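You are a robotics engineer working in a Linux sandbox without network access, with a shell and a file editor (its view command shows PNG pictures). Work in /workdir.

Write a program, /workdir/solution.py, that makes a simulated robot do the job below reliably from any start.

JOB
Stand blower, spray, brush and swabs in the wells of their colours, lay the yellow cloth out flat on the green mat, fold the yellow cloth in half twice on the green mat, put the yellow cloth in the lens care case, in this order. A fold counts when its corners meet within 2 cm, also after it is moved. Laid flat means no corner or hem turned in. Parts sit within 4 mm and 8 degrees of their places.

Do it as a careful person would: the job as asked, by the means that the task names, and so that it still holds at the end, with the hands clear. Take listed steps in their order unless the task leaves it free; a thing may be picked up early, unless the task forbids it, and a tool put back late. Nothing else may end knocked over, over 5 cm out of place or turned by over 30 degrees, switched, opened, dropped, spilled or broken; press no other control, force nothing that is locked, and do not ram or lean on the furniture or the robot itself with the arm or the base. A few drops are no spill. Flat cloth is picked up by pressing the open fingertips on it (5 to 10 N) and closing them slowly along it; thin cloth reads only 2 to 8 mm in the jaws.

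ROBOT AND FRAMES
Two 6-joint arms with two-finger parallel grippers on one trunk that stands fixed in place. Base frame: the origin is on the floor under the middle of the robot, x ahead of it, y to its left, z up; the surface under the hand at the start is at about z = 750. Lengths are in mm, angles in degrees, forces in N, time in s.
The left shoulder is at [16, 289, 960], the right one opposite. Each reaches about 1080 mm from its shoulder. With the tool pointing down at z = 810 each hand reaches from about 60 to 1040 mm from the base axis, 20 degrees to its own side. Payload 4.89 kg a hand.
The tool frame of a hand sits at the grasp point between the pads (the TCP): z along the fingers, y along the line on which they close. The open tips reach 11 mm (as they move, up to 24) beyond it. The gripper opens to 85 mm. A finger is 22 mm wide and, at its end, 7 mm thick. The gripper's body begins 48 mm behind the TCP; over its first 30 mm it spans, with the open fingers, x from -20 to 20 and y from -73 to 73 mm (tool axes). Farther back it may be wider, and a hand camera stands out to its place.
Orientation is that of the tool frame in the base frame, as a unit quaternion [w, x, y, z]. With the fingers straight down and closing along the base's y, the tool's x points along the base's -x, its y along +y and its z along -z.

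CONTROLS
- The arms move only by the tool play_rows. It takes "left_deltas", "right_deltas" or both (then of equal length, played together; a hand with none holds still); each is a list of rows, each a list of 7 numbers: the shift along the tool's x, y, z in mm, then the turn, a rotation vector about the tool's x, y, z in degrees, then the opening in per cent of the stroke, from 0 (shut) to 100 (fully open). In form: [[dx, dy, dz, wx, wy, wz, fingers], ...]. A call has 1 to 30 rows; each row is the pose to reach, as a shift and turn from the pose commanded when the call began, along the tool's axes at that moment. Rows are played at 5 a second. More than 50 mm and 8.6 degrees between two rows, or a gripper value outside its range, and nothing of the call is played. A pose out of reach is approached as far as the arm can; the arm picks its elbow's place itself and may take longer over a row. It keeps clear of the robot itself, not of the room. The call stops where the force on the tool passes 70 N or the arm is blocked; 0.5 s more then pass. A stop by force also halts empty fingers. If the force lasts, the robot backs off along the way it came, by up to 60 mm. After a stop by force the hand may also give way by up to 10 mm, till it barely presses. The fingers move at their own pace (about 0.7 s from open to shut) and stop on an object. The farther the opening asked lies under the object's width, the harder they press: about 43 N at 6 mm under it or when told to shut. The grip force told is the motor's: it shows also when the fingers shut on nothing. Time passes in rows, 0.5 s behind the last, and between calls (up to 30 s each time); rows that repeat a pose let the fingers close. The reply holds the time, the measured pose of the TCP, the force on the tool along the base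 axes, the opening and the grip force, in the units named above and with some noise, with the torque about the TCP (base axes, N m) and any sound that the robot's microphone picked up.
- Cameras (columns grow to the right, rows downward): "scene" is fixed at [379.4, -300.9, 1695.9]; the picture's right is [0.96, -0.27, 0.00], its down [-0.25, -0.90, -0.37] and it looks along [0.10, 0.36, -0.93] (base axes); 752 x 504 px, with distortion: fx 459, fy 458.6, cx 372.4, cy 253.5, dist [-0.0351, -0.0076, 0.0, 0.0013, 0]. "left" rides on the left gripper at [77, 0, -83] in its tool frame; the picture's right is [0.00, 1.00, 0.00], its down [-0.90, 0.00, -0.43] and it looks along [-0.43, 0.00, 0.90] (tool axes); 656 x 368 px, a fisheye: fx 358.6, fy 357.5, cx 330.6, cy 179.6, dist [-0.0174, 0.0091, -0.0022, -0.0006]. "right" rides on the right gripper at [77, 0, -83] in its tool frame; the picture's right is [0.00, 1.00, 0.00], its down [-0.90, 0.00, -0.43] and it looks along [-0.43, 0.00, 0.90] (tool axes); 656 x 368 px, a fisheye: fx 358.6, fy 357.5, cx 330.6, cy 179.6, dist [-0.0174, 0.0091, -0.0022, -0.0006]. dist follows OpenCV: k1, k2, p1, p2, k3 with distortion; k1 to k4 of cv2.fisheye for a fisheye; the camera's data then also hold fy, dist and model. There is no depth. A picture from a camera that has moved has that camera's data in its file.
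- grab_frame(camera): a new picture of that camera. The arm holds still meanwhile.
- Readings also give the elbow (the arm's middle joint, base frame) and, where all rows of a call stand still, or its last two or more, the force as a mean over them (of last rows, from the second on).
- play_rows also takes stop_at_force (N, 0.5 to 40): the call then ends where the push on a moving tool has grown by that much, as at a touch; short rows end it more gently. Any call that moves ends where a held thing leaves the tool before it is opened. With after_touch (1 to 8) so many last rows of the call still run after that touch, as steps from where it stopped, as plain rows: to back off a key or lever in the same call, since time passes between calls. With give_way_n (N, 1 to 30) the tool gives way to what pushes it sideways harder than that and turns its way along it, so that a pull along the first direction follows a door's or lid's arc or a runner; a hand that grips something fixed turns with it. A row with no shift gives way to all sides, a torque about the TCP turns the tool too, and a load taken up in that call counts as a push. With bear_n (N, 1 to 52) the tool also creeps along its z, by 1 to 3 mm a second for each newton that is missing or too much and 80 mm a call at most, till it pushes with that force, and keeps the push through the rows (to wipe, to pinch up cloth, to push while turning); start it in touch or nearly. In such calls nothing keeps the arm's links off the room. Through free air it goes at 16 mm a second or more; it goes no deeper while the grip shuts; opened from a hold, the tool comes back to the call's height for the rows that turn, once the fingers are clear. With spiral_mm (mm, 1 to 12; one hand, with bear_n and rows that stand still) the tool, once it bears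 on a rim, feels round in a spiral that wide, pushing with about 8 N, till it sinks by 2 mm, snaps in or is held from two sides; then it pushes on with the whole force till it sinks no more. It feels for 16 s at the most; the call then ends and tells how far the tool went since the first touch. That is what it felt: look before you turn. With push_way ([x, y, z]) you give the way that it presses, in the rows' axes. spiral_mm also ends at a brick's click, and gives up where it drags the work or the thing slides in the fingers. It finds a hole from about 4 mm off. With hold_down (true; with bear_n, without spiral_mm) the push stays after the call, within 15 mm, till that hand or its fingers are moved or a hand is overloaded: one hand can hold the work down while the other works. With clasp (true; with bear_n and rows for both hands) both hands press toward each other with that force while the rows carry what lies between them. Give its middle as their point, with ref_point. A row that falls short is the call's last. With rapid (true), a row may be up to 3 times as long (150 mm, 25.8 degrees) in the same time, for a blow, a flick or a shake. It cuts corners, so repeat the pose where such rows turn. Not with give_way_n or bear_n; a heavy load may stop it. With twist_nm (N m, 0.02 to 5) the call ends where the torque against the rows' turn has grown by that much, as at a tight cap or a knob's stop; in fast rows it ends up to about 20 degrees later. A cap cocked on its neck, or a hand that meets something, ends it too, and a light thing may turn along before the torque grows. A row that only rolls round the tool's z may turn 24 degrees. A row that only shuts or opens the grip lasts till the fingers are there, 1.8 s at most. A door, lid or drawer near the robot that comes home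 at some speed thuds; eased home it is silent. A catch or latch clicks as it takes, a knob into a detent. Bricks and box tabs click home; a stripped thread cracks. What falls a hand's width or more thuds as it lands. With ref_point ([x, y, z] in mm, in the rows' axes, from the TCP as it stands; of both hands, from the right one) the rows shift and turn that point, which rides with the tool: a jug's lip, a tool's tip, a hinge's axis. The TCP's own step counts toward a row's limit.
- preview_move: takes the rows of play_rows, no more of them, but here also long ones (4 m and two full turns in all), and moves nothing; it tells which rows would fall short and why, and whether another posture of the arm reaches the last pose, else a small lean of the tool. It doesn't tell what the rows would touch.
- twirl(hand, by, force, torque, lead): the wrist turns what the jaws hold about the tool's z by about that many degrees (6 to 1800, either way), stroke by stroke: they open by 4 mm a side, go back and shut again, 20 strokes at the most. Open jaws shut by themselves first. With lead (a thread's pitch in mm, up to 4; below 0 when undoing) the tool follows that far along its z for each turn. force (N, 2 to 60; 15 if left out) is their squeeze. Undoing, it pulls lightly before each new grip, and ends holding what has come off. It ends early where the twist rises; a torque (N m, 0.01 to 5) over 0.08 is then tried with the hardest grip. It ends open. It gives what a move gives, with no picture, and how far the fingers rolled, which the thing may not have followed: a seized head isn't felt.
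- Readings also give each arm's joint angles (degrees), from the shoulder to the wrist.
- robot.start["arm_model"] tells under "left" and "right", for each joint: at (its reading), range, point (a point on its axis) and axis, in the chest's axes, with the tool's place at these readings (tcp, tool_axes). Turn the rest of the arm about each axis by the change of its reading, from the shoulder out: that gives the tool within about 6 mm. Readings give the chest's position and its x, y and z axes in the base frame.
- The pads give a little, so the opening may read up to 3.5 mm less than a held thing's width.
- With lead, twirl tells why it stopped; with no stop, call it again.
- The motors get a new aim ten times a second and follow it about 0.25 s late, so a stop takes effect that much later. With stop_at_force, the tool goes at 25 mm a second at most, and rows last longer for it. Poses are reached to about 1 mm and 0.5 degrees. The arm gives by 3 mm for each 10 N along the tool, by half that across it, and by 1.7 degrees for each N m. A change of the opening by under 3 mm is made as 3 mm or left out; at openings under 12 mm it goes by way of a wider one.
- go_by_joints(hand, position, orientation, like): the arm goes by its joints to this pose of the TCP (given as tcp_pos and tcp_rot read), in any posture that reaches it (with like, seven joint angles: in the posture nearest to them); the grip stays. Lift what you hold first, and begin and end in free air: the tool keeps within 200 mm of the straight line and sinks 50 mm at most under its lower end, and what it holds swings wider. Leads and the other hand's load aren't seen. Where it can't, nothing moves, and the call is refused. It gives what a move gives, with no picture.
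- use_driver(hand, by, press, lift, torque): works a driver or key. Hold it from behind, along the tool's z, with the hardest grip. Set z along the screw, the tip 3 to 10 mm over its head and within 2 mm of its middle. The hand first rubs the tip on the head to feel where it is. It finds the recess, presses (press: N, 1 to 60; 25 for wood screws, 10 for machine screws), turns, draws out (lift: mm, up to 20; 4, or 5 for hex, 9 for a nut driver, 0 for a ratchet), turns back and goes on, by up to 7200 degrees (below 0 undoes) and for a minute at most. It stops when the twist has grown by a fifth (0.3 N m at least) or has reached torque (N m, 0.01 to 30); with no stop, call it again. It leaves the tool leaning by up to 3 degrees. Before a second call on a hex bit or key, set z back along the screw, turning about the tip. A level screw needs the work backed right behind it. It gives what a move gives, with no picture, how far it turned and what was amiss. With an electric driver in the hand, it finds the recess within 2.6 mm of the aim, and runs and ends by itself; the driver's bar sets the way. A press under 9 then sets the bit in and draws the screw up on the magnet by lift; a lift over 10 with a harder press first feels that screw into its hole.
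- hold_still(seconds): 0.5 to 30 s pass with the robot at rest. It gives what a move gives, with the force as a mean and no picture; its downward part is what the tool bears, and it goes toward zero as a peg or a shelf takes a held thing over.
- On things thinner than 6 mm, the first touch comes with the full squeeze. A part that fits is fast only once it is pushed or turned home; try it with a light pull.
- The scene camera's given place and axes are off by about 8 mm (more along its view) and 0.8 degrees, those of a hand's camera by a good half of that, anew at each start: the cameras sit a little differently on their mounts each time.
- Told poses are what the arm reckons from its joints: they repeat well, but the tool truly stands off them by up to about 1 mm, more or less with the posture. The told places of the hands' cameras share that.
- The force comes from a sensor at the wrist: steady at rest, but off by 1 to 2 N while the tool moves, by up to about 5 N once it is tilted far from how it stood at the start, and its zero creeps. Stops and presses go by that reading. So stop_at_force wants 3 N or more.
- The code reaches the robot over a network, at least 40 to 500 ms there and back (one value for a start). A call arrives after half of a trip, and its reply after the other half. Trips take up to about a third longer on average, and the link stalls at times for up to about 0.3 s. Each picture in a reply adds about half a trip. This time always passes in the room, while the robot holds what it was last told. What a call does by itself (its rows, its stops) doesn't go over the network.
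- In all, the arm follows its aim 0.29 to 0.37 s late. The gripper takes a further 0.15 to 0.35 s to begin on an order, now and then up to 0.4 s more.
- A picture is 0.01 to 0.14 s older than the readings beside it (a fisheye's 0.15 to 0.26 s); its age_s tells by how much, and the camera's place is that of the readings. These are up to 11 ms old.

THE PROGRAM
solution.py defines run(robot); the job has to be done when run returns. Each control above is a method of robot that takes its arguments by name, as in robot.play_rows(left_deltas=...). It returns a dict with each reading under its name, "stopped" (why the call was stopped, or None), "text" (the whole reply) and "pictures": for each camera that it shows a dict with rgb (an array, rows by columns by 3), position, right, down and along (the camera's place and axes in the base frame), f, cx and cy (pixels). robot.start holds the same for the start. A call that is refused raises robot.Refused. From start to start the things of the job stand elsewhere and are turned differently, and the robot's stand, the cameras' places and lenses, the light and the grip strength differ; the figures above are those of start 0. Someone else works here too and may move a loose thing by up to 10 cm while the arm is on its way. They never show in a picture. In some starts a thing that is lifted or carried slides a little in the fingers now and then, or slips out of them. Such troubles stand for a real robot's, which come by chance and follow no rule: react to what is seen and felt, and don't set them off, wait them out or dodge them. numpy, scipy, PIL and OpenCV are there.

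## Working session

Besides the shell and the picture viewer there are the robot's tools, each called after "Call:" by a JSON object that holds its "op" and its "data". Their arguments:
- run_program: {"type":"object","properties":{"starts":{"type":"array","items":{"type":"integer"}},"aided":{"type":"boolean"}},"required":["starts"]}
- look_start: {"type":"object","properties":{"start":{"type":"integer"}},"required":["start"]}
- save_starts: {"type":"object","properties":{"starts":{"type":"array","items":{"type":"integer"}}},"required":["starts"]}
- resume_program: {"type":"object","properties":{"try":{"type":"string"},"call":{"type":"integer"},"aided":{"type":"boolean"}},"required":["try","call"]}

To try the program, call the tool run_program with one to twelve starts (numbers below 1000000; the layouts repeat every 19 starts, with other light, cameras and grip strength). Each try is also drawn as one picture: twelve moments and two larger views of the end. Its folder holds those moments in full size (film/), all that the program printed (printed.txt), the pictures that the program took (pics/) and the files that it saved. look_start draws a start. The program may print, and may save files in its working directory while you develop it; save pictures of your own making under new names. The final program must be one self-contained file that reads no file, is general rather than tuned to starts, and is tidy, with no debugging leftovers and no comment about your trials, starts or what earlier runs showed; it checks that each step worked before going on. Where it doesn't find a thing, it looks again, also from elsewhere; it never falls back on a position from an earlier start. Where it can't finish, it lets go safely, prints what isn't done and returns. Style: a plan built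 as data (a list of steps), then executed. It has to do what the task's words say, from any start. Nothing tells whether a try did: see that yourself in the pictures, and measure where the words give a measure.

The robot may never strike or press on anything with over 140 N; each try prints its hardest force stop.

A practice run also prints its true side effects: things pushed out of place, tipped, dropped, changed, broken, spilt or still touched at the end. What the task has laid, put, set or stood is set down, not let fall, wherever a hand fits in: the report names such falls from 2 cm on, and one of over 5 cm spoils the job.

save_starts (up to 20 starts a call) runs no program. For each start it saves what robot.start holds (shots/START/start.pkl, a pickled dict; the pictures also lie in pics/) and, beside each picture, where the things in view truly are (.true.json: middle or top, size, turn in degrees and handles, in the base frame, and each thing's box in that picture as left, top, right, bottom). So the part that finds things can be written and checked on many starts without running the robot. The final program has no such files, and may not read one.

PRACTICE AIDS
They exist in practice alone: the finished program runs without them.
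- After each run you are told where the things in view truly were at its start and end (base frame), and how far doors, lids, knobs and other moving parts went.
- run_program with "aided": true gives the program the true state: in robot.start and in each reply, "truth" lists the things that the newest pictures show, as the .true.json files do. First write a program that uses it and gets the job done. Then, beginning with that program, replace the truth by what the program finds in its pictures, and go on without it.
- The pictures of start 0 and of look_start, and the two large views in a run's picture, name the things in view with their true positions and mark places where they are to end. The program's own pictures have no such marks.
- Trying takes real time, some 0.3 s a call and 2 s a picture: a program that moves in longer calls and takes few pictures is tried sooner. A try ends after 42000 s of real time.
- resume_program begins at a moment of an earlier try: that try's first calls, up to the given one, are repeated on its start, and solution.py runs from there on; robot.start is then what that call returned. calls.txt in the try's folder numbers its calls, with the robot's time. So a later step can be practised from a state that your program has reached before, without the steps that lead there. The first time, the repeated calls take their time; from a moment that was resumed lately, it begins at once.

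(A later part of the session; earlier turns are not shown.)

```bash
cd /workdir; ls; wc -l dev/src/*; cat dev/src/50_cloth.py
```

```text
dev
pics
plotl.py
runs
shots
solution.py
start0
summ.py
summ.txt
truth.py
   219 dev/src/10_camera.py
   542 dev/src/20_vision.py
   185 dev/src/30_motion.py
   608 dev/src/40_items.py
   676 dev/src/50_cloth.py
    56 dev/src/90_main.py
  2286 total


# ---------------------------------------------------------------- handling cloth

TABLE_EDGE = MAT_SIZE[0] / 2 + 6     # from the middle of the mat
HOME_Y = -14.0
# The way of the fingertips, ahead and up in shares of the hanging length, on which cloth lies down without a kink.
TRAIL = np.array([(0, 1), (0.3, 0.87), (0.5, 0.74), (0.77, 0.5), (0.95, 0.26), (1.03, 0.1)])


class Spoiled(Exception):
    """The cloth is out of shape and has to be laid out anew."""


def cloth_home(bench):
    return bench.on_mat(0, HOME_Y)


def search_cloth(bench):
    """Roughly where the cloth is, from views of the whole work place."""
    plans = [Plan(view, bench.mat.middle, 650, TABLE_Z + 10, 5.0) for view in bench.overview()]
    patch = largest_patch(np.any([is_colour(p.rgb, 'yellow') & p.seen for p in plans], axis=0))
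    if patch.sum() < 120:
        raise Trouble('the yellow cloth is not in sight')
    return plans[0].xy[patch].mean(axis=0)


def see_cloth(bench, near):
    """The cloth from above: with both hands' cameras where both arms reach, else with the nearer one."""
    rig = bench.rig
    for attempt, height in enumerate((1200, 1320, 1250, 1350)):
        near = search_cloth(bench) if attempt == 2 else near
        poses = {hand: camera_over(near + [0, OUTWARD[hand] * 130], height, 0.0, 0.3 * (height - TABLE_Z)) for hand in HANDS}
        if all(rig.reaches(hand, pose) for hand, pose in poses.items()) and norm(near - bench.mat.middle) < 170:
            rig.move({hand: rig.over(hand, pose, CLEAR_Z) for hand, pose in poses.items()}, hold=2)
            views = [rig.view(hand) for hand in HANDS]
        else:
            hand = HANDS[int(near[1] < 0)]
            bench.park(other(hand))
            views = [bench.look_at(hand, near, height)]
        level = CASE_FLOOR_Z if in_case(bench, near) else MAT_Z
        cloth = find_cloth(views, near, level)
        if cloth:
            bench.cloth = cloth
            note_cloth(cloth)
            return cloth
        part = find_cloth(views[:1], near, level, whole=False)
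        near = part.middle if part else near
    raise Trouble('the yellow cloth cannot be seen as a whole')


def touch_down(rig, grips, force, level=MAT_Z):
    """Presses open fingertips on the cloth."""
    def above(rise):
        return {hand: grip._replace(pos=at(grip.pos, level + tip_reach(grip.gap) + rise)) for hand, grip in grips.items()}

    height = min(CLEAR_Z, *(rig.aim[hand].pos[2] for hand in grips))
    rig.move({hand: rig.over(hand, pose, height) for hand, pose in above(45).items()})
    rig.move({hand: [pose] for hand, pose in above(7).items()}, step=20, hold=1)
    rig.move({hand: [rig.aim[hand]] for hand in grips}, hold=5, bear_n=force)


def shut_on_cloth(rig, hands, force, shut=0.0):
    """Shuts the pressing fingers slowly and lifts them a little; True if each hand has cloth."""
    try:
        rig.move({hand: [rig.changed(hand, gap=max(rig.aim[hand].gap * k / 4, shut)) for k in (3, 2, 1, 0)] for hand in hands},
                 bear_n=force)
        pressed = [rig.width(hand) for hand in hands]
        rig.move({hand: [rig.changed(hand, 14)] for hand in hands}, hold=2)
    except Slipped:
        return False
    note('PINCH', pressed, [rig.width(hand) for hand in hands])
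    return all(rig.pinches(hand) for hand in hands)


def pinch(rig, grips, level=MAT_Z):
    touch_down(rig, grips, 7, level)
    if shut_on_cloth(rig, grips, 7):
        return True
    release(rig, grips, 40, level)
    return False


def release(rig, hands, gap, level=MAT_Z, height=3):
    """Lets cloth go with the fingertips at a small height over it, and rises."""
    rig.move({hand: [rig.changed(hand, pos=at(rig.aim[hand].pos, level + 24 + height))] for hand in hands}, step=15)
    rig.move({hand: [rig.changed(hand, gap=gap)] for hand in hands}, hold=2)
    rig.move({hand: [rig.changed(hand, 25), rig.changed(hand, 70)] for hand in hands}, step=25)


def tips_at(pose, xy, z, lean=(0.0, 0.0)):
    """A pose changed so that its fingertips, leaning, are at a place."""
    pose = pose._replace(lean=np.asarray(lean, float))
    return pose._replace(pos=at(xy, z) - tip_reach(pose.gap) * rotation(pose).apply([0, 0, 1]))


def tip_of(pose):
    return pose.pos + tip_reach(pose.gap) * rotation(pose).apply([0, 0, 1])


def give_up_hold(bench):
    """After a slip or a stop: lays on the mat what a hand still holds, and clears the hands."""
    rig = bench.rig
    for hand in HANDS:
        rig.sync(hand)
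    holders = [hand for hand in HANDS if rig.pinches(hand)][:1]
    with contextlib.suppress(Slipped, Blocked):
        for hand in holders:
            free = other(hand)
            rig.go(free, rig.changed(free, gap=30.0), hold=2)
            rig.go(free, rig.changed(free, pos=rig.aim[free].pos + [0, OUTWARD[free] * 60, 30]), step=20)
            bench.park(free)
            over_mat = rig.changed(hand, pos=at(bench.on_mat(-60, 0), 1030), lean=(0.0, 0.0))
            rig.go(hand, *rig.over(hand, over_mat, 1030), over_mat._replace(pos=at(bench.on_mat(70, 0), 800)), step=30)
            release(rig, [hand], 40)
            return
    clear_hands(bench)


def together(*stations):
    """Paths for each hand from a row of poses for all of them."""
    return {hand: [station[hand] for station in stations] for hand in stations[0]}


# ---------------------------------------------------------------- laying the cloth flat

def free_grip(bench, xy, gap, *later):
    """A hand and a pose to pinch at a place, from which it also reaches some later places."""
    rig = bench.rig
    options = [(hand, Pose(at(xy, CLEAR_Z), yaw, gap)) for hand in HANDS for yaw in (0.0, 45.0, -45.0, 90.0, -90.0)]
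    options = [(hand, pose) for hand, pose in options
               if all(rig.reaches(hand, pose._replace(pos=at(p, CLEAR_Z))) for p in (xy, *later))]
    if not options:
        raise Trouble('the yellow cloth is out of reach')
    return max(options, key=lambda o: min(hand_clearance(bench, xy, o[1].yaw), 30) - 0.01 * abs(o[1].yaw)
               + 0.001 * OUTWARD[o[0]] * xy[1])


def inside_point(cloth, way, depth=22):
    """The place well inside the outline that lies farthest along a direction."""
    contour = cloth.outline.astype(np.float32)
    places = cloth.middle + grid((180, 4), (180, 4))
    depths = np.array([cv2.pointPolygonTest(contour, place, True) for place in places.tolist()])
    places = places[depths >= min(depth, depths.max())]
    return places[(places @ way).argmax()]


def tow(bench, cloth):
    """Draws the cloth by its leading end on to the middle of the mat."""
    rig = bench.rig
    shift = cloth_home(bench) - cloth.outline.mean(axis=0)
    xy = inside_point(cloth, shift)
    hand, grip = free_grip(bench, xy, 44.0, xy + shift)
    bench.park(other(hand))
    if not pinch(rig, {hand: grip}):
        return cloth.middle
    rig.go(hand, rig.changed(hand, pos=at(xy + shift * 0.1, 800)), rig.changed(hand, pos=at(xy + shift, 795)), step=20)
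    release(rig, [hand], 50)
    return cloth_home(bench)


def hang_out(bench, cloth, choice):
    """Lifts the cloth by one place so that it falls open, and trails it on to the mat."""
    rig = bench.rig
    boxed = in_case(bench, cloth.middle)
    corners = sorted(cloth.corners, key=trueness, reverse=True)
    if boxed or not corners:
        xy = inside_point(cloth, bench.case.middle - cloth.middle, 45)
    else:
        corner = corners[choice % len(corners)]
        xy = corner.tip + unit(corner.inward) * 22
    start, end = bench.on_mat(-20, -170), bench.on_mat(-20, 110)
    hand, grip = free_grip(bench, xy, 36.0, start, end)
    bench.park(other(hand))
    if not pinch(rig, {hand: grip}, CASE_FLOOR_Z if boxed else MAT_Z):
        return cloth.middle
    stations = [(xy, 1130), (start, 1130), (start, 1080), (end, 800)]
    rig.go(hand, *[rig.changed(hand, pos=at(*station)) for station in stations], step=25)
    release(rig, [hand], 42)
    return cloth_home(bench)


def trueness(corner):
    """How likely a pointed place is one of the cloth's own corners, not the end of a fold."""
    return np.exp(-((corner.angle - 85) / 45) ** 2) / (1 + max(corner.rise - 0.5, 0) / 3)


def hem_grips(bench, first, second, lay):
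    """Grips on the two ends of a hem that will lead along the heading `lay`, and the turn that this takes."""
    outward = heading(second.tip - first.tip) - 90
    turn = wrap(lay - outward)
    ends = dict(zip(HANDS, (second, first) if unit(lay)[0] > 0 else (first, second)))
    grips = {}
    for hand, corner in ends.items():
        square = outward + (135 if corner is first else -135)
        skew = np.clip(wrap(corner.inward - square), -22, 22)
        depth = 21 if corner.angle > 65 else 30
        grips[hand] = Pose(at(corner.tip + unit(corner.inward) * depth, CLEAR_Z),
                           bench.mat.angle - 90 * OUTWARD[hand] - turn + skew, 34.0)
    apart = norm(grips['left'].pos - grips['right'].pos)
    fits = abs(turn) < 115 and apart > 115 and all(bench.rig.reaches(hand, grip) for hand, grip in grips.items())
    return (grips, turn) if fits else None


def best_hem(bench, cloth, tried):
    """The grips, turn and laying direction for the two corners that most likely end one hem."""
    options = []
    for first, second in itertools.permutations(cloth.corners, 2):
        chord = second.tip - first.tip
        if norm(chord) > CLOTH_SIDE + 14:
            continue
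        beyond = cloth.outline.take(first.index + np.arange((second.index - first.index) % len(cloth.outline)), axis=0, mode='wrap')
        skews = [wrap(first.inward - heading(chord) - 45), wrap(second.inward - heading(chord) - 135)]
        merit = (trueness(first) + trueness(second) + ramp(norm(chord), 150, 240) + ramp(norm(chord), 228, 240) / 2
                 - 4 * max(area_of(beyond), 0) / cloth.area - np.abs(skews).sum() / 120
                 - sum(norm(first.tip - a) + norm(second.tip - b) < 70 for a, b in tried))
        for way, cost in ((0, 0.0), (180, -0.6 if is_spread(cloth) and V['flat'] != 'S' else 0.25)):
            lay = bench.mat.angle + way
            if found := hem_grips(bench, first, second, lay):
                options.append((merit - cost - abs(found[1]) / 600, *found, lay, (first.tip, second.tip)))
    note('hems', [(round(float(o[0]), 2), int(o[2]), int(o[3]), np.int32(o[4]).tolist()) for o in sorted(options, key=lambda o: -o[0])[:4]])
    return max(options, key=lambda option: option[0], default=None)


def spread(bench, grips, turn, lay):
    """Lifts the pinched hem, draws it taut and trails the cloth out over the mat, a little too far."""
    rig = bench.rig
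    home, way = cloth_home(bench), unit(lay)
    begin = {hand: rig.aim[hand] for hand in HANDS}
    middle, span = (begin['left'].pos + begin['right'].pos)[:2] / 2, norm(begin['left'].pos - begin['right'].pos)
    across = bench.mat.angle + 90

    def holding(xy, z, apart, share=1.0):
        side = unit(across - turn * (1 - share)) * apart / 2
        return {hand: Pose(at(xy + OUTWARD[hand] * side, z),
                           share * (across - 90 - 90 * OUTWARD[hand]) + (1 - share) * begin[hand].yaw, 0.0) for hand in HANDS}

    hanging, slack = home - way * 60, np.clip(span - 8, 150, 195)
    rig.move(together(*[holding(middle + (hanging - middle) * k, 830 + 240 * k, span + (slack - span) * k, k)
                        for k in np.linspace(0, 1, 7)]), step=35, hold=1)
    rig.move(together(holding(hanging, 1070, 330)), step=4, stop_at_force=3)
    span = norm(rig.pos('left') - rig.pos('right')) - 3
    note('TAUT', span, rig.width('left'), rig.width('right'), 'lay', lay)
    if not all(rig.pinches(hand) for hand in HANDS):
        raise Slipped('the yellow cloth')
    end = home + way * 118
    if way[0] > 0:
        back = home - way * (TABLE_EDGE + 19)
        stations = [(hanging, 1070), (back, 1060), (back, 830), (back + way * 40, 800), (end - way * 30, 797)]
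    else:
        back = home - way * 125
        while not all(rig.reaches(hand, pose) for hand, pose in holding(back, 1030, span).items()):
            back = back + way * 10
        stations = [(back, 1030), *[(back + way * ahead, MAT_Z + 24 + rise) for ahead, rise in TRAIL[:-1] * 212]]
        if V['flat'] == 'B':
            end = home + way * (TABLE_EDGE + 10)
    rig.move(together(*[holding(xy, z, span) for xy, z in stations], holding(end, 788, span)), step=25)
    release(rig, HANDS, 44, height=10)
    bench.ridge = int(np.sign(way[0]))


def smooth(bench, cloth):
    """Draws the cloth to the middle of the mat, away from the hem that was held, so that the ridge there is pulled flat.

    Of each hand one fingertip presses on the cloth by a leading corner, and the other is beyond the hem.
    """
    rig, lead = bench.rig, -bench.ridge
    gap, end_gap = (76.0, 44.0) if V['draw'] == 'close' else (56.0, 56.0)
    grips, ends = {}, {}
    for hand in HANDS:
        corner = corner_of(cloth, lead, OUTWARD[hand])
        shift = bench.on_mat(lead * 132, OUTWARD[hand] * CLOTH_SIDE / 2 + HOME_Y) - corner
        shift[1] = np.clip(shift[1], -abs(shift[0]) / 2, abs(shift[0]) / 2)
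        place = corner - turned([lead * (38 - gap / 2), OUTWARD[hand] * 26], cloth.angle)
        grips[hand] = Pose(at(place, CLEAR_Z), cloth.angle - 90 * OUTWARD[hand], gap)
        ends[hand] = place + shift - unit(cloth.angle) * lead * (gap - end_gap) / 2
        note('DRAW', hand, corner, shift)
    touch_down(rig, grips, 7)
    rig.move({hand: [rig.changed(hand, pos=at(ends[hand], rig.aim[hand].pos[2]), gap=end_gap)] for hand in HANDS},
             step=4 if V['draw'] == 'fast' else 1.5, hold=1, bear_n=7)
    rig.move({hand: [rig.changed(hand, 45)] for hand in HANDS}, step=20)


def is_spread(cloth):
    tips = np.array([c.tip for c in cloth.corners if abs(c.angle - 90) < 28]).reshape(-1, 2)
    return len(tips) >= 3 and cloth.size.min() > 205 and cloth.size.max() < 270 and cloth.area > 0.8 * CLOTH_SIDE ** 2


def overhang(bench, xy):
    """How far places are beyond the table's front edge."""
    return -TABLE_EDGE - turned(xy - bench.mat.middle, -bench.mat.angle)[..., 0]


def is_on_mat(bench, cloth):
    return box_distance(cloth.outline, bench.mat.middle, MAT_SIZE, bench.mat.angle).max() < 2


def lay_flat(bench):
    near = bench.cloth.middle if bench.cloth else bench.heap.mean(axis=0) if len(bench.heap) else search_cloth(bench)
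    tried, stale, widest, draws = [], 0, 0.0, 0
    for attempt in range(ROUNDS):
        cloth = see_cloth(bench, near)
        square = is_spread(cloth) and abs(cloth.angle - bench.mat.angle) < 25
        short = 132 + (turned(cloth.outline - bench.mat.middle, -bench.mat.angle)[:, 0] * bench.ridge).min()
        to_smooth = square and draws > 0 and (short > 15 or not is_on_mat(bench, cloth)) and cloth.area > 0.83 * CLOTH_SIDE ** 2
< truncated lines 324-415 >
...),
                 step=12, hold=1)
    else:
        out = bench.on_mat(-TABLE_EDGE - 22, HOME_Y)
        rig.move(together(holding(out, 128, bench.mat.angle)), step=25, hold=2)
        rig.move(together(holding(out, 62, bench.mat.angle), holding(out + (end - out) * 0.35, 32, angle - 0.65 * slant), holding(end, 11)),
                 step=15, hold=1)
    spy(rig, 'left'); note('GAPS held1', gaps(ct('held1')))
    release(rig, HANDS, 30)
    strip = see_cloth(bench, (hems + end) / 2)
    note('GAPS fold1', gaps(ct('fold1')), strip.size)
    if not is_strip(strip):
        raise Spoiled


def strip_corner(bench, slant, over):
    """Where the left corners of a slanted strip are when they are a length beyond the table's edge."""
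    return bench.on_mat(-TABLE_EDGE - over, HOME_Y + turned([-CLOTH_SIDE / 4, CLOTH_SIDE / 2], slant)[1])


def turns_over(bench, spot, angle, lean):
    """Whether the left arm, leaning, can turn over the end of a strip from a spot at the table's edge."""
    arch = [tips_at(Pose(None, angle + 90 - turn, 0.0), spot + unit(angle - 90) * 212 * turn / 180,
                    MAT_Z + 5 + 80 * unit(turn)[1], unit(angle) * lean) for turn in range(0, 181, 45)]
    return bench.rig.can_follow('left', [*bench.rig.over('left', backed(arch[0], 50), CLEAR_Z), *arch])


def fold_slant(bench):
    """The least slant of the strip at which the second fold is in reach."""
    slant = next((slant for slant in (V['slant'], 25)
                  if turns_over(bench, strip_corner(bench, slant, 0) - [0, 16], bench.mat.angle + slant, 42)), 30)
    note('SLANT', slant)
    return slant


def still_there(bench, poses):
    """Goes over some grips and looks whether the cloth's outline is where it was last seen."""
    rig, cloth = bench.rig, bench.cloth
    rig.move({hand: rig.over(hand, pose, CLEAR_Z) for hand, pose in poses.items()}, hold=2)
    for hand, pose in poses.items():
        plan = Plan(rig.view(hand), pose.pos, 110, MAT_Z + 2, 2.0)
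        inside = np.zeros(plan.seen.shape, np.uint8)
        cv2.fillPoly(inside, [np.int32((cloth.outline - plan.origin)[:, ::-1] / plan.step)], 1)
        differs = ndimage.binary_opening((is_colour(plan.rgb, 'yellow') != inside) & plan.seen, np.ones((7, 7)))
        note('differs', differs.sum() * 4)
        if differs.sum() * plan.step ** 2 > 600:
            return False
    return True


def push_out(bench, spot, over, angle, sides, gap):
    """Pushes folded cloth by its far fold till it lies at an angle with a spot of it beyond the table's edge.

    The fingers' sides push, with their tips on the mat; `sides` tells for each hand where along the fold.
    """
    rig, cloth = bench.rig, bench.cloth
    begin = heading(corner_of(cloth, -1, 1) - corner_of(cloth, -1, -1)) - 90
    contacts = np.array([edge_along(cloth, cloth.middle + unit(begin + 90) * side, unit(begin)) for side in sides.values()])
    goals = spot + turned(contacts - spot, angle - begin) - unit(bench.mat.angle) * (over - overhang(bench, spot))
    goals -= unit(bench.mat.angle + 90) * ((goals - contacts).mean(axis=0) @ unit((angle + begin) / 2 + 90))
    starts = {hand: Pose(at(xy + unit(begin) * 23, CLEAR_Z), begin, gap) for hand, xy in zip(sides, contacts)}
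    if not still_there(bench, starts):
        return
    touch_down(rig, starts, 2.5)
    rig.move({hand: [Pose(at(xy + unit(way) * 11, rig.pos(hand)[2] - 0.2), way, gap) for xy, way in ((contact, begin), (goal, angle))]
              for hand, contact, goal in zip(sides, contacts, goals)}, step=5, hold=1)
    spy(rig, list(sides)[0])
    rig.move({hand: [rig.changed(hand, pos=rig.aim[hand].pos + at(unit(angle) * back, rise)) for back, rise in ((7, 2), (12, 80))]
              for hand in sides}, step=20)


def take_by_faces(bench, hand, spot, inward, yaw, lean):
    """Takes all layers of cloth that stands out over the table's edge, one finger above and one below; True if it has them."""
    rig = bench.rig
    place = spot + inward * (overhang(bench, spot) + 3) / (inward @ unit(bench.mat.angle))
    shut = tips_at(Pose(None, yaw, 0.0), place, MAT_Z + 5, inward * lean)
    grip = shut._replace(gap=54.0)
    rig.go(hand, *rig.over(hand, backed(grip, 50), CLEAR_Z), hold=1)
    f0 = rig.force(hand)
    rig.go(hand, grip, step=15, hold=2)
    spy(rig, hand); note('ATGRIP', rig.pos(hand) - grip.pos, rig.force(hand) - f0); ct('at grip')
    closing = [grip._replace(gap=gap) for gap in (42, 30, 18, 0)]
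    if V['dig']:
        up = at(inward * unit(lean)[0], unit(lean)[1])
        raised = [shut._replace(pos=shut.pos + up * 11 + at(inward * ahead, 0), gap=22.0) for ahead in (-4, V['dig'] / 2, V['dig'])]
        shut = shut._replace(pos=shut.pos + at(inward * V['dig'], 2))
        closing = [closing[0], *raised, between(raised[-1], shut, 0.5), shut]
    rig.go(hand, *closing, hold=2)
    note('FACE', rig.width(hand), rig.pos(hand) - shut.pos, rig.force(hand) - f0); spy(rig, hand); ct('gripped')
    if rig.pinches(hand):
        return True
    rig.go(hand, shut._replace(gap=14.0), hold=2)
    rig.go(hand, grip, backed(grip, 50), step=15)
    return False


def take_fold(rig, hand, edge, outward, yaw):
    """Pinches a fold: one finger presses on the cloth inside it and the other sweeps in along the mat."""
    grip = Pose(at(edge - outward * 5, CLEAR_Z), yaw, 34.0)
    rig.go(hand, *rig.over(hand, grip, 960))
    touch_down(rig, {hand: grip}, 6)
    begin = rig.aim[hand]
    rig.go(hand, *[begin._replace(pos=begin.pos - at(outward * (34 - max(gap, 2)) / 2, 0), gap=gap)
                   for gap in (*np.repeat([29, 24, 18, 13], 2), 2, 0)], bear_n=6)
    rig.go(hand, rig.changed(hand, 3), hold=1)
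    note('HELPER', rig.width(hand)); spy(rig, hand); ct('helper')


def open_away(rig, hand, inward, gap, back):
    """Opens a leaning hand over the ground and draws its lower finger out from between the layers."""
    rig.go(hand, rig.changed(hand, gap=gap), hold=3)
    spy(rig, hand); ct('opened')
    rig.go(hand, *[rig.changed(hand, pos=rig.aim[hand].pos + at(-inward * out, rise))
                   for out, rise in ((back / 2, 1), (back, 12), (back + 5, 50))], step=10)
    rig.go(hand, rig.changed(hand, 70, lean=(0.0, 0.0)))


def fold_again(bench):
    """Pushes the strip's left corners over the table's edge, takes that end there and turns it over on to the right end."""
    rig = bench.rig
    slant, give = fold_slant(bench), None
    for _ in range(6):
        strip = bench.cloth
        if not is_strip(strip):
            raise Spoiled
        left, right = corner_of(strip, -1, 1), corner_of(strip, -1, -1)
        angle = heading(left - right) - 90
        across, along = unit(angle), unit(angle - 90)
        spot = left + along * 15
        short = V['over'] - overhang(bench, spot)
        note('OVER', overhang(bench, spot), angle)
        if short > 3:
            give = 12 if give is None else min(give + short, 25)
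            push_out(bench, spot, V['over'] + give, bench.mat.angle + slant, {'left': 92, 'right': -92}, 28.0)
        else:
            bench.park('right')
            lean = next((lean for lean in (50, 45, 40) if turns_over(bench, spot, angle, lean)), 35); note('LEAN', lean)
            if take_by_faces(bench, 'left', spot, across, angle + 90, lean):
                break
        see_cloth(bench, bench.on_mat(-80, 0)); note('GAPS pushed', gaps(ct('pushed')), bench.cloth.size)
    else:
        raise Spoiled
    hands = ['left']
    if V['lean2'] is not None:
        take_fold(rig, 'right', edge_along(strip, spot + across * 60, across), across, angle - 90)
        hands = HANDS
    begin = {hand: rig.aim[hand] for hand in HANDS}

    def arch(turn):
        cos, sin = unit(turn)
        shift, z = along * (norm(left - right) - 30) * (1 - cos) / 2, MAT_Z + 5 + 15 * turn / 180 + 72 * sin
        poses = {'left': tips_at(Pose(None, angle + 90 - turn, 0.0), tip_of(begin['left'])[:2] + shift, z, across * (lean + V['more'] * sin)),
                 'right': tips_at(Pose(None, angle - 90 + turn, 0.0), tip_of(begin['right'])[:2] + shift - across * 14 * sin, z,
                                  -across * (V['lean2'] or 0) * unit(turn / 2)[1])}
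        return {hand: poses[hand] for hand in hands}

    rig.move(together(*map(arch, (15, 30, 50, 70, 90))), step=15, hold=1); spy(rig, 'left'); rig.view('scene'); ct('arch')
    rig.move(together(*map(arch, (110, 130, 150, 165, 180))), step=12, hold=1); spy(rig, 'left'); note('GAPS down', gaps(ct('down')), [rig.width(h) for h in HANDS])
    if 'right' in hands:
        rig.go('right', rig.changed('right', gap=30.0), hold=2)
        rig.go('right', backed(rig.aim['right'], 40), rig.changed('right', pos=rig.aim['right'].pos + at(along * 130, 130), lean=(0.0, 0.0)), step=20)
        spy(rig, 'right'); ct('helper off')
    open_away(rig, 'left', across, V['open'], 25)
    packet = see_cloth(bench, box_corner(strip, 0, -0.5))
    note('GAPS fold2', gaps(ct('fold2')), packet.size)
    if not is_packet(packet):
        raise Spoiled
    bench.park('right')
    dab(bench, 'left', packet, right, MAT_Z)
    see_cloth(bench, packet.middle); note('GAPS dabbed', gaps(ct('dabbed')), bench.cloth.size)


def dab(bench, hand, packet, near, level):
    """Presses down the packet's corner by a place."""
    rig = bench.rig
    tip = min((corner_of(packet, x, y) for x in (-1, 1) for y in (-1, 1)), key=lambda xy: norm(xy - near))
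    place = tip + unit(heading(packet.middle - tip)) * 13
    yaw = max(rig.yaws(hand, place, packet.angle, 90), key=lambda yaw: min(hand_clearance(bench, place, yaw), 30))
    touch_down(rig, {hand: Pose(at(place, CLEAR_Z), yaw, 0.0)}, 4, level + 12)
    note('DAB', rig.pos(hand), rig.force(hand))
    rig.go(hand, rig.changed(hand, 50), step=20)


# ---------------------------------------------------------------- packing

# Balls round the gripper and its camera, in the tool's axes: x, y, z, radius.
HAND_BALLS = np.array([(0, 25, -10, 14), (0, -25, -10, 14), (0, 48, -58, 24), (0, -48, -58, 24),
                       (0, 0, -105, 48), (0, 0, -165, 48), (77, 0, -92, 32)], float)


def hand_room(bench, pose):
    """The room between a hand in any pose and the things that stand about."""
    balls = pose.pos + rotation(pose).apply(HAND_BALLS[:, :3])
    return min((np.min(np.hypot(np.maximum(norm(balls[:, :2] - place) - radius, 0), np.maximum(balls[:, 2] - top, 0)) - HAND_BALLS[:, 3])
                for place, radius, top in obstacles(bench)), default=100.0)


def tray_path(bench, way, roll):
    """Poses that lower the hanging packet into the tray and trail it out there, the fingers pointing along a heading."""
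    touch = on_case(bench.case, TRAY_MIDDLE) + unit(way) * 66 + unit(way - 90) * (CLOTH_SIDE / 4 - V['spot']) * (V['pack'] == 'A')
    length = 104 if V['pack'] == 'A' else 96
    return [tips_at(Pose(None, way + roll, 0.0), touch - unit(way) * back, CASE_FLOOR_Z + 2 + max(rise, 18), unit(way) * 35)
            for back, rise in ((0, 227), (0, length + 25), *(TRAIL * length + [0, 4]))]


def tray_way(bench, hand, rolls, liked):
    """The heading and the roll of the hand with which the packet is best laid in the tray."""
    options = []
    for way, roll in itertools.product(wrap(bench.case.angle + np.arange(0, 360, 90)), rolls):
        path = tray_path(bench, way, roll)
        if all(bench.rig.reaches(hand, pose) for pose in path):
            options.append((min(*(hand_room(bench, pose) for pose in path), 25) - 0.1 * abs(way - liked) - 0.01 * roll, way, roll))
    note('ways', np.round(options).tolist())
    if not options:
        raise Trouble('the lens care case is out of reach')
    return max(options)[1:]


def pack(bench):
    """Takes all four layers of the packet and trails it into the tray."""
    rig, hand = bench.rig, 'left'
    bench.park(other(hand))
    locate_case(bench, hand)
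    liked = 10 if V['pack'] == 'A' else -30
    _, roll = tray_way(bench, hand, (-90, 90) if V['pack'] == 'A' else (90,), liked)
    give = None
    for _ in range(6):
        packet = bench.cloth
        if not is_packet(packet):
            raise Spoiled
        bench.park(other(hand))
        angle = heading(corner_of(packet, -1, 1) - corner_of(packet, -1, -1)) - 90
        if V['pack'] == 'F':
            inward = unit(packet.angle - 90)
            take_fold(rig, hand, edge_along(packet, packet.middle, -inward), -inward, packet.angle - 90 + roll)
            if rig.pinches(hand):
                break
            release(rig, [hand], 40)
        else:
            inward = unit(angle)
            spot = edge_along(packet, corner_of(packet, -1, -1) + turned([30, V['spot']], angle), -inward)
            short = V['over2'] - overhang(bench, spot)
            note('OVER2', overhang(bench, spot), angle)
            if short > 4:
                give = 8 if give is None else min(give + short, 25)
                push_out(bench, spot, V['over2'] + give, bench.mat.angle - 3, {hand: 0}, 64.0)
            elif take_by_faces(bench, hand, spot, inward, angle + roll, 45):
                break
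        see_cloth(bench, packet.middle); note('GAPS pushed2', gaps(ct('pushed2')), bench.cloth.size)
    else:
        raise Spoiled
    begin, bench.busy = rig.aim[hand], hand
    lean = norm(np.array(begin.lean))
    rig.go(hand, *[tips_at(begin, tip_of(begin)[:2] + inward * ahead, MAT_Z + rise, inward * (lean + (35 - lean) * share))
                   for ahead, rise, share in ((0, 25, 0.2), (20, 65, 0.6), (60, 110, 1), (75, 140, 1), (75, 230, 1))], step=20, hold=2)
    spy(rig, hand); rig.view('scene'); note('GAPS hang', gaps(ct('hang')), rig.width(hand))
    way, _ = tray_way(bench, hand, [roll], liked)
    rig.go(hand, tray_path(bench, way, roll)[0], step=30, hold=2)
    bench.case = find_case([rig.view(hand), rig.view('scene')], bench.case.middle, 130) or bench.case
    way, _ = tray_way(bench, hand, [roll], liked)
    path = tray_path(bench, way, roll)
    rig.go(hand, *path[:2], step=20, hold=3); spy(rig, hand); ct('over tray')
    rig.go(hand, *path[2:], step=12, hold=1); spy(rig, hand); note('GAPS laid', gaps(ct('laid')), rig.force(hand))
    bench.busy = None
    open_away(rig, hand, unit(way), 30.0, 14)
    check_packed(bench)
    stack = on_case(bench.case, TRAY_MIDDLE) + turned([-60, -60] if V['pack'] == 'A' else [60, -60], way)
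    dab(bench, hand, bench.cloth, stack, CASE_FLOOR_Z + 2)
    check_packed(bench)


def check_packed(bench):
    bench.park('right')
    tray = on_case(bench.case, TRAY_MIDDLE)
    view = bench.look_at('left', tray, 1080)
    case = locate_case(bench, 'left', view)
    bench.cloth = packet = find_cloth([view], tray, CASE_FLOOR_Z) or see_cloth(bench, tray)
    note_cloth(packet); note('GAPS tray', gaps(ct('tray')), packet.size)
    if not is_packet(packet) or box_distance(packet.outline, on_case(case, TRAY_MIDDLE), TRAY_SIZE, case.angle).max() > 0:
        raise Spoiled
```

```bash
cd /workdir; cat dev/src/30_motion.py; cat dev/src/90_main.py; cat dev/devhooks.py; cat dev/mk.sh
```

```text
# ---------------------------------------------------------------- the robot

OPEN = 85.0
POINTING_DOWN = Rot.from_matrix(np.diag([-1.0, 1.0, -1.0]))
CAMERA_BACK, CAMERA_UP = 77.0, 83.0
OUTWARD = {'left': 1.0, 'right': -1.0}

# yaw: heading from the camera to the fingers, which close across it; lean: where the fingertips point.
Pose = namedtuple('Pose', 'pos yaw gap lean', defaults=[(0.0, 0.0)])


class Slipped(Exception):
    """What a hand held has left it."""


class Blocked(Exception):
    """A move ended against something."""


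def rotation(pose):
    tilt = Rot.from_rotvec([pose.lean[1], -pose.lean[0], 0], degrees=True)
    return tilt * Rot.from_euler('z', pose.yaw, degrees=True) * POINTING_DOWN


def between(a, b, share):
    return Pose(*(np.asarray(p, float) + (np.asarray(q, float) - p) * share for p, q in zip(a, b)))


def tip_reach(gap):
    """How far the fingertips stand out beyond the grasp point."""
    return 24 - 13 * (gap / OPEN) ** 2.5


def other(hand):
    return HANDS[1 - HANDS.index(hand)]


class Rig:
    """The two arms and three cameras, moved by poses in the base frame."""

    def __init__(self, robot):
        self.robot = robot
        self.readings = dict(robot.start)
        self.mounts = {}
        chest = np.array(robot.start['chest position'])
        self.shoulder = {hand: chest + robot.start['arm_model'][hand]['point'][0] for hand in HANDS}
        self.aim = {hand: Pose(None, 0.0, min(self.width(hand), OPEN)) for hand in HANDS}
        for hand in HANDS:
            self.sync(hand)

    def pos(self, hand):
        return np.array(self.readings[hand + '_tcp_pos'], float)

    def force(self, hand):
        return np.array(self.readings[hand + '_contact_force'], float)

    def width(self, hand):
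        return self.readings[hand + '_width']

    def sync(self, hand, pressing=0.0):
        """Takes the measured pose as the commanded one; a pressing arm has given way."""
        w, x, y, z = self.readings[hand + '_tcp_rot']
        turn = Rot.from_quat([x, y, z, w])
        axis = turn.apply([0, 0, 1])
        lean = axis[:2] / max(norm(axis[:2]), 1e-9) * np.degrees(np.arccos(np.clip(-axis[2], -1, 1)))
        level = rotation(Pose(None, 0.0, 0.0, lean))
        yaw = -np.degrees((level.inv() * turn).as_rotvec()[2])
        old = self.aim[hand]
        self.aim[hand] = Pose(self.pos(hand) + 0.3 * pressing * axis, wrap(yaw, old.yaw), old.gap, lean)

    def bearing(self, hand, xy):
        """The heading of the arm when its hand is over a place."""
        way = np.asarray(xy)[:2] - self.shoulder[hand][:2]
        return heading(way) + OUTWARD[hand] * np.degrees(np.arcsin(min(133 / norm(way), 1)))

    def reaches(self, hand, pose, margin=12.0):
        axis = rotation(pose).apply([0, 0, 1])
        wrist = np.asarray(pose.pos) - 242 * axis
        bearing = self.bearing(hand, wrist)
        normal = at(unit(bearing + 90), 0)
        link = np.cross(axis, normal)
        knuckle = wrist - 100 * link / norm(link) - self.shoulder[hand]
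        span = norm(knuckle - normal * (knuckle @ normal))
        return 150 < span < 817 - margin and abs(pose.yaw - bearing) < 165

    def yaws(self, hand, xy, yaw, period=180.0):
        """The equivalent yaws that the wrist can take over a place, the nearest to its present one first."""
        choices = wrap(yaw, 0, period) + period * np.arange(-4, 5)
        return sorted(choices[np.abs(choices - self.bearing(hand, xy)) < 160], key=lambda y: abs(y - self.aim[hand].yaw))

    def move(self, paths, step=45.0, hold=0, **options):
        """Moves hands together through equally many poses each; True if a touch that was asked for ended it."""
        rows = {hand: [self.aim[hand]] for hand in paths}
        for leg in zip(*paths.values()):
            starts = [rows[hand][-1] for hand in paths]
            count = max(max(norm(np.asarray(b.pos) - a.pos) / step,
                            (abs(b.yaw - a.yaw) + norm(np.asarray(b.lean) - a.lean)) / 8.0, 1)
                        for a, b in zip(starts, leg))
            count = int(np.ceil(count))
            for hand, a, b in zip(paths, starts, leg):
                rows[hand] += [between(a, b, k / count) for k in range(1, count + 1)]
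        rows = {hand: poses[1:] + poses[-1:] * hold for hand, poses in rows.items()}
        for _ in range(12):
            left = len(next(iter(rows.values())))
            if not left:
                return False
            size = int(np.ceil(left / np.ceil(left / 30)))
            played = self.play({hand: poses[:size] for hand, poses in rows.items()}, options)
            if played is None:
                return True
            rows = {hand: poses[played:] for hand, poses in rows.items()}
        raise Blocked('the move does not come to its end')

    def deltas(self, rows):
        """Poses for each hand as the robot takes them."""
        deltas = {}
        for hand, poses in rows.items():
            start, back = self.aim[hand].pos, rotation(self.aim[hand]).inv()
            deltas[hand + '_deltas'] = [
                [*back.apply(pose.pos - start).tolist(), *(back * rotation(pose)).as_rotvec(degrees=True).tolist(),
                 float(np.clip(pose.gap / OPEN * 100, 0, 100))] for pose in poses]
        return deltas

    def can_follow(self, hand, poses):
        """Whether the robot itself finds that an arm reaches a row of poses."""
        text = self.robot.preview_move(**self.deltas({hand: poses}))['text']
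        note('preview', text[:200])
        return 'fall short' not in text

    def play(self, rows, options):
        """Plays one call and tells how many of its rows are done; None after a touch that was asked for."""
        reply = self.robot.play_rows(**self.deltas(rows), **options)
        self.readings.update(reply)
        stopped = reply['stopped']
        for hand, poses in rows.items():
            self.aim[hand] = poses[-1]
            if stopped or 'bear_n' in options or norm(self.pos(hand) - poses[-1].pos) > 8:
                self.sync(hand, 0.0 if stopped else options.get('bear_n', 0.0))
        note('move', stopped, options, *[(hand, self.pos(hand), self.force(hand), self.width(hand)) for hand in rows])
        if not stopped:
            return len(poses)
        if 'left the tool' in stopped:
            if all(self.pinches(hand) for hand in rows):    # only a fold of cloth has settled in the jaws
                return int(re.search(r'row (\d+)', stopped)[1]) - 1
            raise Slipped(stopped)
        if 'stop_at_force' in options or 'spiral_mm' in options:
            return None
        raise Blocked(stopped)

    def pinches(self, hand):
        """Whether jaws that are told to shut have something thin between them."""
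        return self.aim[hand].gap < 7 and self.width(hand) > 0.3

    def go(self, hand, *poses, **options):
        return self.move({hand: poses}, **options)

    def changed(self, hand, rise=0.0, **parts):
        """The hand's commanded pose with some parts changed."""
        pose = self.aim[hand]._replace(**parts)
        return pose._replace(pos=pose.pos + np.array([0, 0, rise]))

    def over(self, hand, pose, height):
        """Up to a height, across at that height and down to a pose."""
        now = self.aim[hand]
        top = max(height, pose.pos[2])
        return [now._replace(pos=at(now.pos, max(now.pos[2], height))), pose._replace(pos=at(pose.pos, top)), pose]

    def settle(self, *hands):
        self.move({hand: [self.aim[hand]] for hand in hands}, hold=1)

    def picture(self, camera):
        return self.robot.grab_frame(camera=camera)['pictures'][camera]

    def view(self, camera):
        """A new picture; a hand that takes one is at rest in free air, so its pose is read anew."""
        if camera in HANDS:
            self.sync(camera)
        return View(self.picture(camera), self.mounts.get(camera), self.width(camera) if camera in HANDS else OPEN)


def camera_over(xy, height, yaw, back=0.0):
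    """The pose that has the hand's camera at a height, `back` short of a place."""
    return Pose(at(np.asarray(xy) + unit(yaw) * (CAMERA_BACK - back), height - CAMERA_UP), yaw, OPEN)


# ---------------------------------------------------------------- the plan

# again: the step to go back to when this one finds the cloth out of shape.
Step = namedtuple('Step', 'name action again', defaults=[None])
MAKE_ROOM = 'make room on the mat'
PLAN = [
    Step('look over the table', survey),
    *[Step(f'stand the {item.name} in its well', functools.partial(stand_item, item=item)) for item in ITEMS],
    Step(MAKE_ROOM, make_room),
    Step('check the items before the cloth', check_items),
    Step('lay the cloth out flat', lay_flat, MAKE_ROOM),
    Step('fold the cloth in half', fold_once, MAKE_ROOM),
    Step('fold the cloth in half again', fold_again, MAKE_ROOM),
    Step('put the cloth in the case', pack, MAKE_ROOM),
    Step('put the case back in its place', case_back),
    Step('check the items', check_items),
    Step('check the cloth', check_packed, MAKE_ROOM),
]
SETBACKS = 4


def execute(bench, plan):
    """Does the steps in their order and tells the names of those that are not done."""
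    names = [step.name for step in plan]
    index, setbacks = 0, 0
    while index < len(plan):
        step = plan[index]
        try:
            step.action(bench)
            note('DONE', step.name); save_state(bench, str(index))
            index += 1
        except (Spoiled, Slipped, Blocked) as mishap:
            note('SETBACK', step.name, repr(mishap), traceback.format_exc()[-400:])
            if not isinstance(mishap, Spoiled):
                give_up_hold(bench)
            setbacks += 1
            if setbacks > SETBACKS:
                break
            index = names.index(step.again or step.name)
        except (Trouble, bench.rig.robot.Refused) as trouble:
            print(f'Cannot {step.name}: {trouble}')
            break
    return names[index:]


def run(robot):
    bench = Bench(robot)
    undone = execute(bench, PLAN)
    with contextlib.suppress(Trouble, Slipped, Blocked, robot.Refused):
        if undone:
            give_up_hold(bench)
            case_back(bench)
        bench.park(*HANDS)
    print('Not done: ' + '; '.join(undone) if undone else 'The job is done.')


# ---- dev hooks
import os, pickle, time, traceback
np.set_printoptions(precision=2, suppress=True, linewidth=250, legacy='1.25')
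T0 = time.time()
DEV = {'calls': 0, 't': 0, 'log': None, 'truth': None}
def note(*a):
    if DEV['log']: print(f"[{DEV['calls']} {DEV['t']:.1f}|{time.time()-T0:.0f}]", *[round(float(x), 2) if isinstance(x, (float, np.floating)) else x for x in a], file=DEV['log'], flush=True)
class Spy:
    def __init__(s, r): s.r = r; s.start = r.start; s.Refused = r.Refused; DEV['log'] = open('log.txt', 'w'); DEV['truth'] = r.start.get('truth')
    def __getattr__(s, n):
        def f(**k):
            rep = getattr(s.r, n)(**k); DEV['calls'] += 1; DEV['t'] = rep.get('time_s', DEV['t'])
            if 'truth' in rep: DEV['truth'] = rep['truth']
            return rep
        return f
_view = Rig.view
def _spyview(s, camera):
    v = _view(s, camera); note('view', camera)
    pickle.dump({'pic': dict(v.picture), 'mount': s.mounts.get(camera), 'gap': s.width(camera) if camera in HANDS else 85., 'aim': {h: tuple(s.aim[h]) for h in HANDS}, 'truth': DEV['truth']}, open(f"v{DEV['calls']:03d}_{camera}.pkl", 'wb'))
    return v
Rig.view = _spyview
def truth(name, top=False):
    for t in DEV['truth'] or []:
        if t['name'] == name and ('top' in t) == top: return t
def ct(tag=''):
    t = truth('yellow cloth')
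    if t is None: return None
    oc = np.array(t['own_corners']); note('TRUE', tag, oc.astype(int).tolist(), 'open', t['lies_open'], 'top', t['top_z'], 'sides', norm(oc - np.roll(oc, -1, 0)).round().tolist()); return oc
def save_state(b, tag):
    d = {k: v for k, v in b.__dict__.items() if k != 'rig'}
    d = {k: (('Spot', tuple(v)) if isinstance(v, Spot) else ('Cloth', tuple(v._replace(corners=[tuple(c) for c in v.corners]))) if isinstance(v, Cloth) else [i.name for i in v] if k == 'stood' else v) for k, v in d.items()}
    pickle.dump({'bench': d, 'mounts': b.rig.mounts, 'aim': {h: tuple(b.rig.aim[h]) for h in HANDS}, 'shoulder': b.rig.shoulder, 'readings': {k: v for k, v in b.rig.readings.items() if k != 'pictures'}}, open(f"state_{tag}.pkl", 'wb')); note('STATE', tag)
def load_state(robot, path):
    d = pickle.load(open(path, 'rb')); r = robot.start
    robot.start = {**d['readings'], **r}
    b = Bench(robot)
    for k, v in d['bench'].items():
        setattr(b, k, Spot(*v[1]) if isinstance(v, tuple) and v[0] == 'Spot' else Cloth(*v[1])._replace(corners=[Corner(*c) for c in v[1][1]]) if isinstance(v, tuple) and v[0] == 'Cloth' else [i for i in ITEMS if i.name in v] if k == 'stood' else v)
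    b.rig.mounts = d['mounts']; b.rig.aim = {h: Pose(*d['aim'][h]) for h in HANDS}
    return b
START = int(os.getcwd().split('start')[-1].split('_')[0]) if 'start' in os.getcwd() else -1
ROUNDS = 8
def note_cloth(c):
    oc = ct('seen')
    note('outline', 'area', c.area / CLOTH_SIDE**2, c.middle, c.size, c.angle, [(k.tip.astype(int).tolist(), int(k.angle), round(float(k.rise), 1), -1 if oc is None else int(norm(oc[:, :2] - k.tip).min())) for k in c.corners])
def spy(rig, h):
    aim = rig.aim[h]; rig.view(h); rig.aim[h] = aim
V = dict(flat='S', draw='slow', allow=2, fold1='arc', inside=18, slant=18, over=13, dig=0, lean2=30, more=0, open=24., pack='F', spot=42, over2=17)
def peek(b, tag):
    b.rig.view('scene'); return ct(tag)
def gaps(oc):
    if oc is None: return None
    return [int(round(norm(oc[i] - oc[j]))) for i, j in itertools.combinations(range(4), 2)]
def inspect(b, spots, tag, level=MAT_Z):
    """spots: hand -> (xy, yaw)"""
    rig = b.rig
    for h in HANDS:
        if h not in spots: b.park(h)
    for back, height in ((110, 150), (45, 170)):
        rig.move({h: rig.over(h, camera_over(xy, level + height, yaw, back), 850) for h, (xy, yaw) in spots.items()}, hold=2)
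        for h in spots: rig.view(h); note('INSPECT', tag, h, xy_list(spots[h][0]))
def xy_list(p): return [round(float(x), 1) for x in p]
#!/bin/bash
cd /workdir/dev; cat src/*.py devhooks.py > lib.py
if [ $# -gt 0 ]; then cat lib.py "$@" > ../solution.py; fi
```

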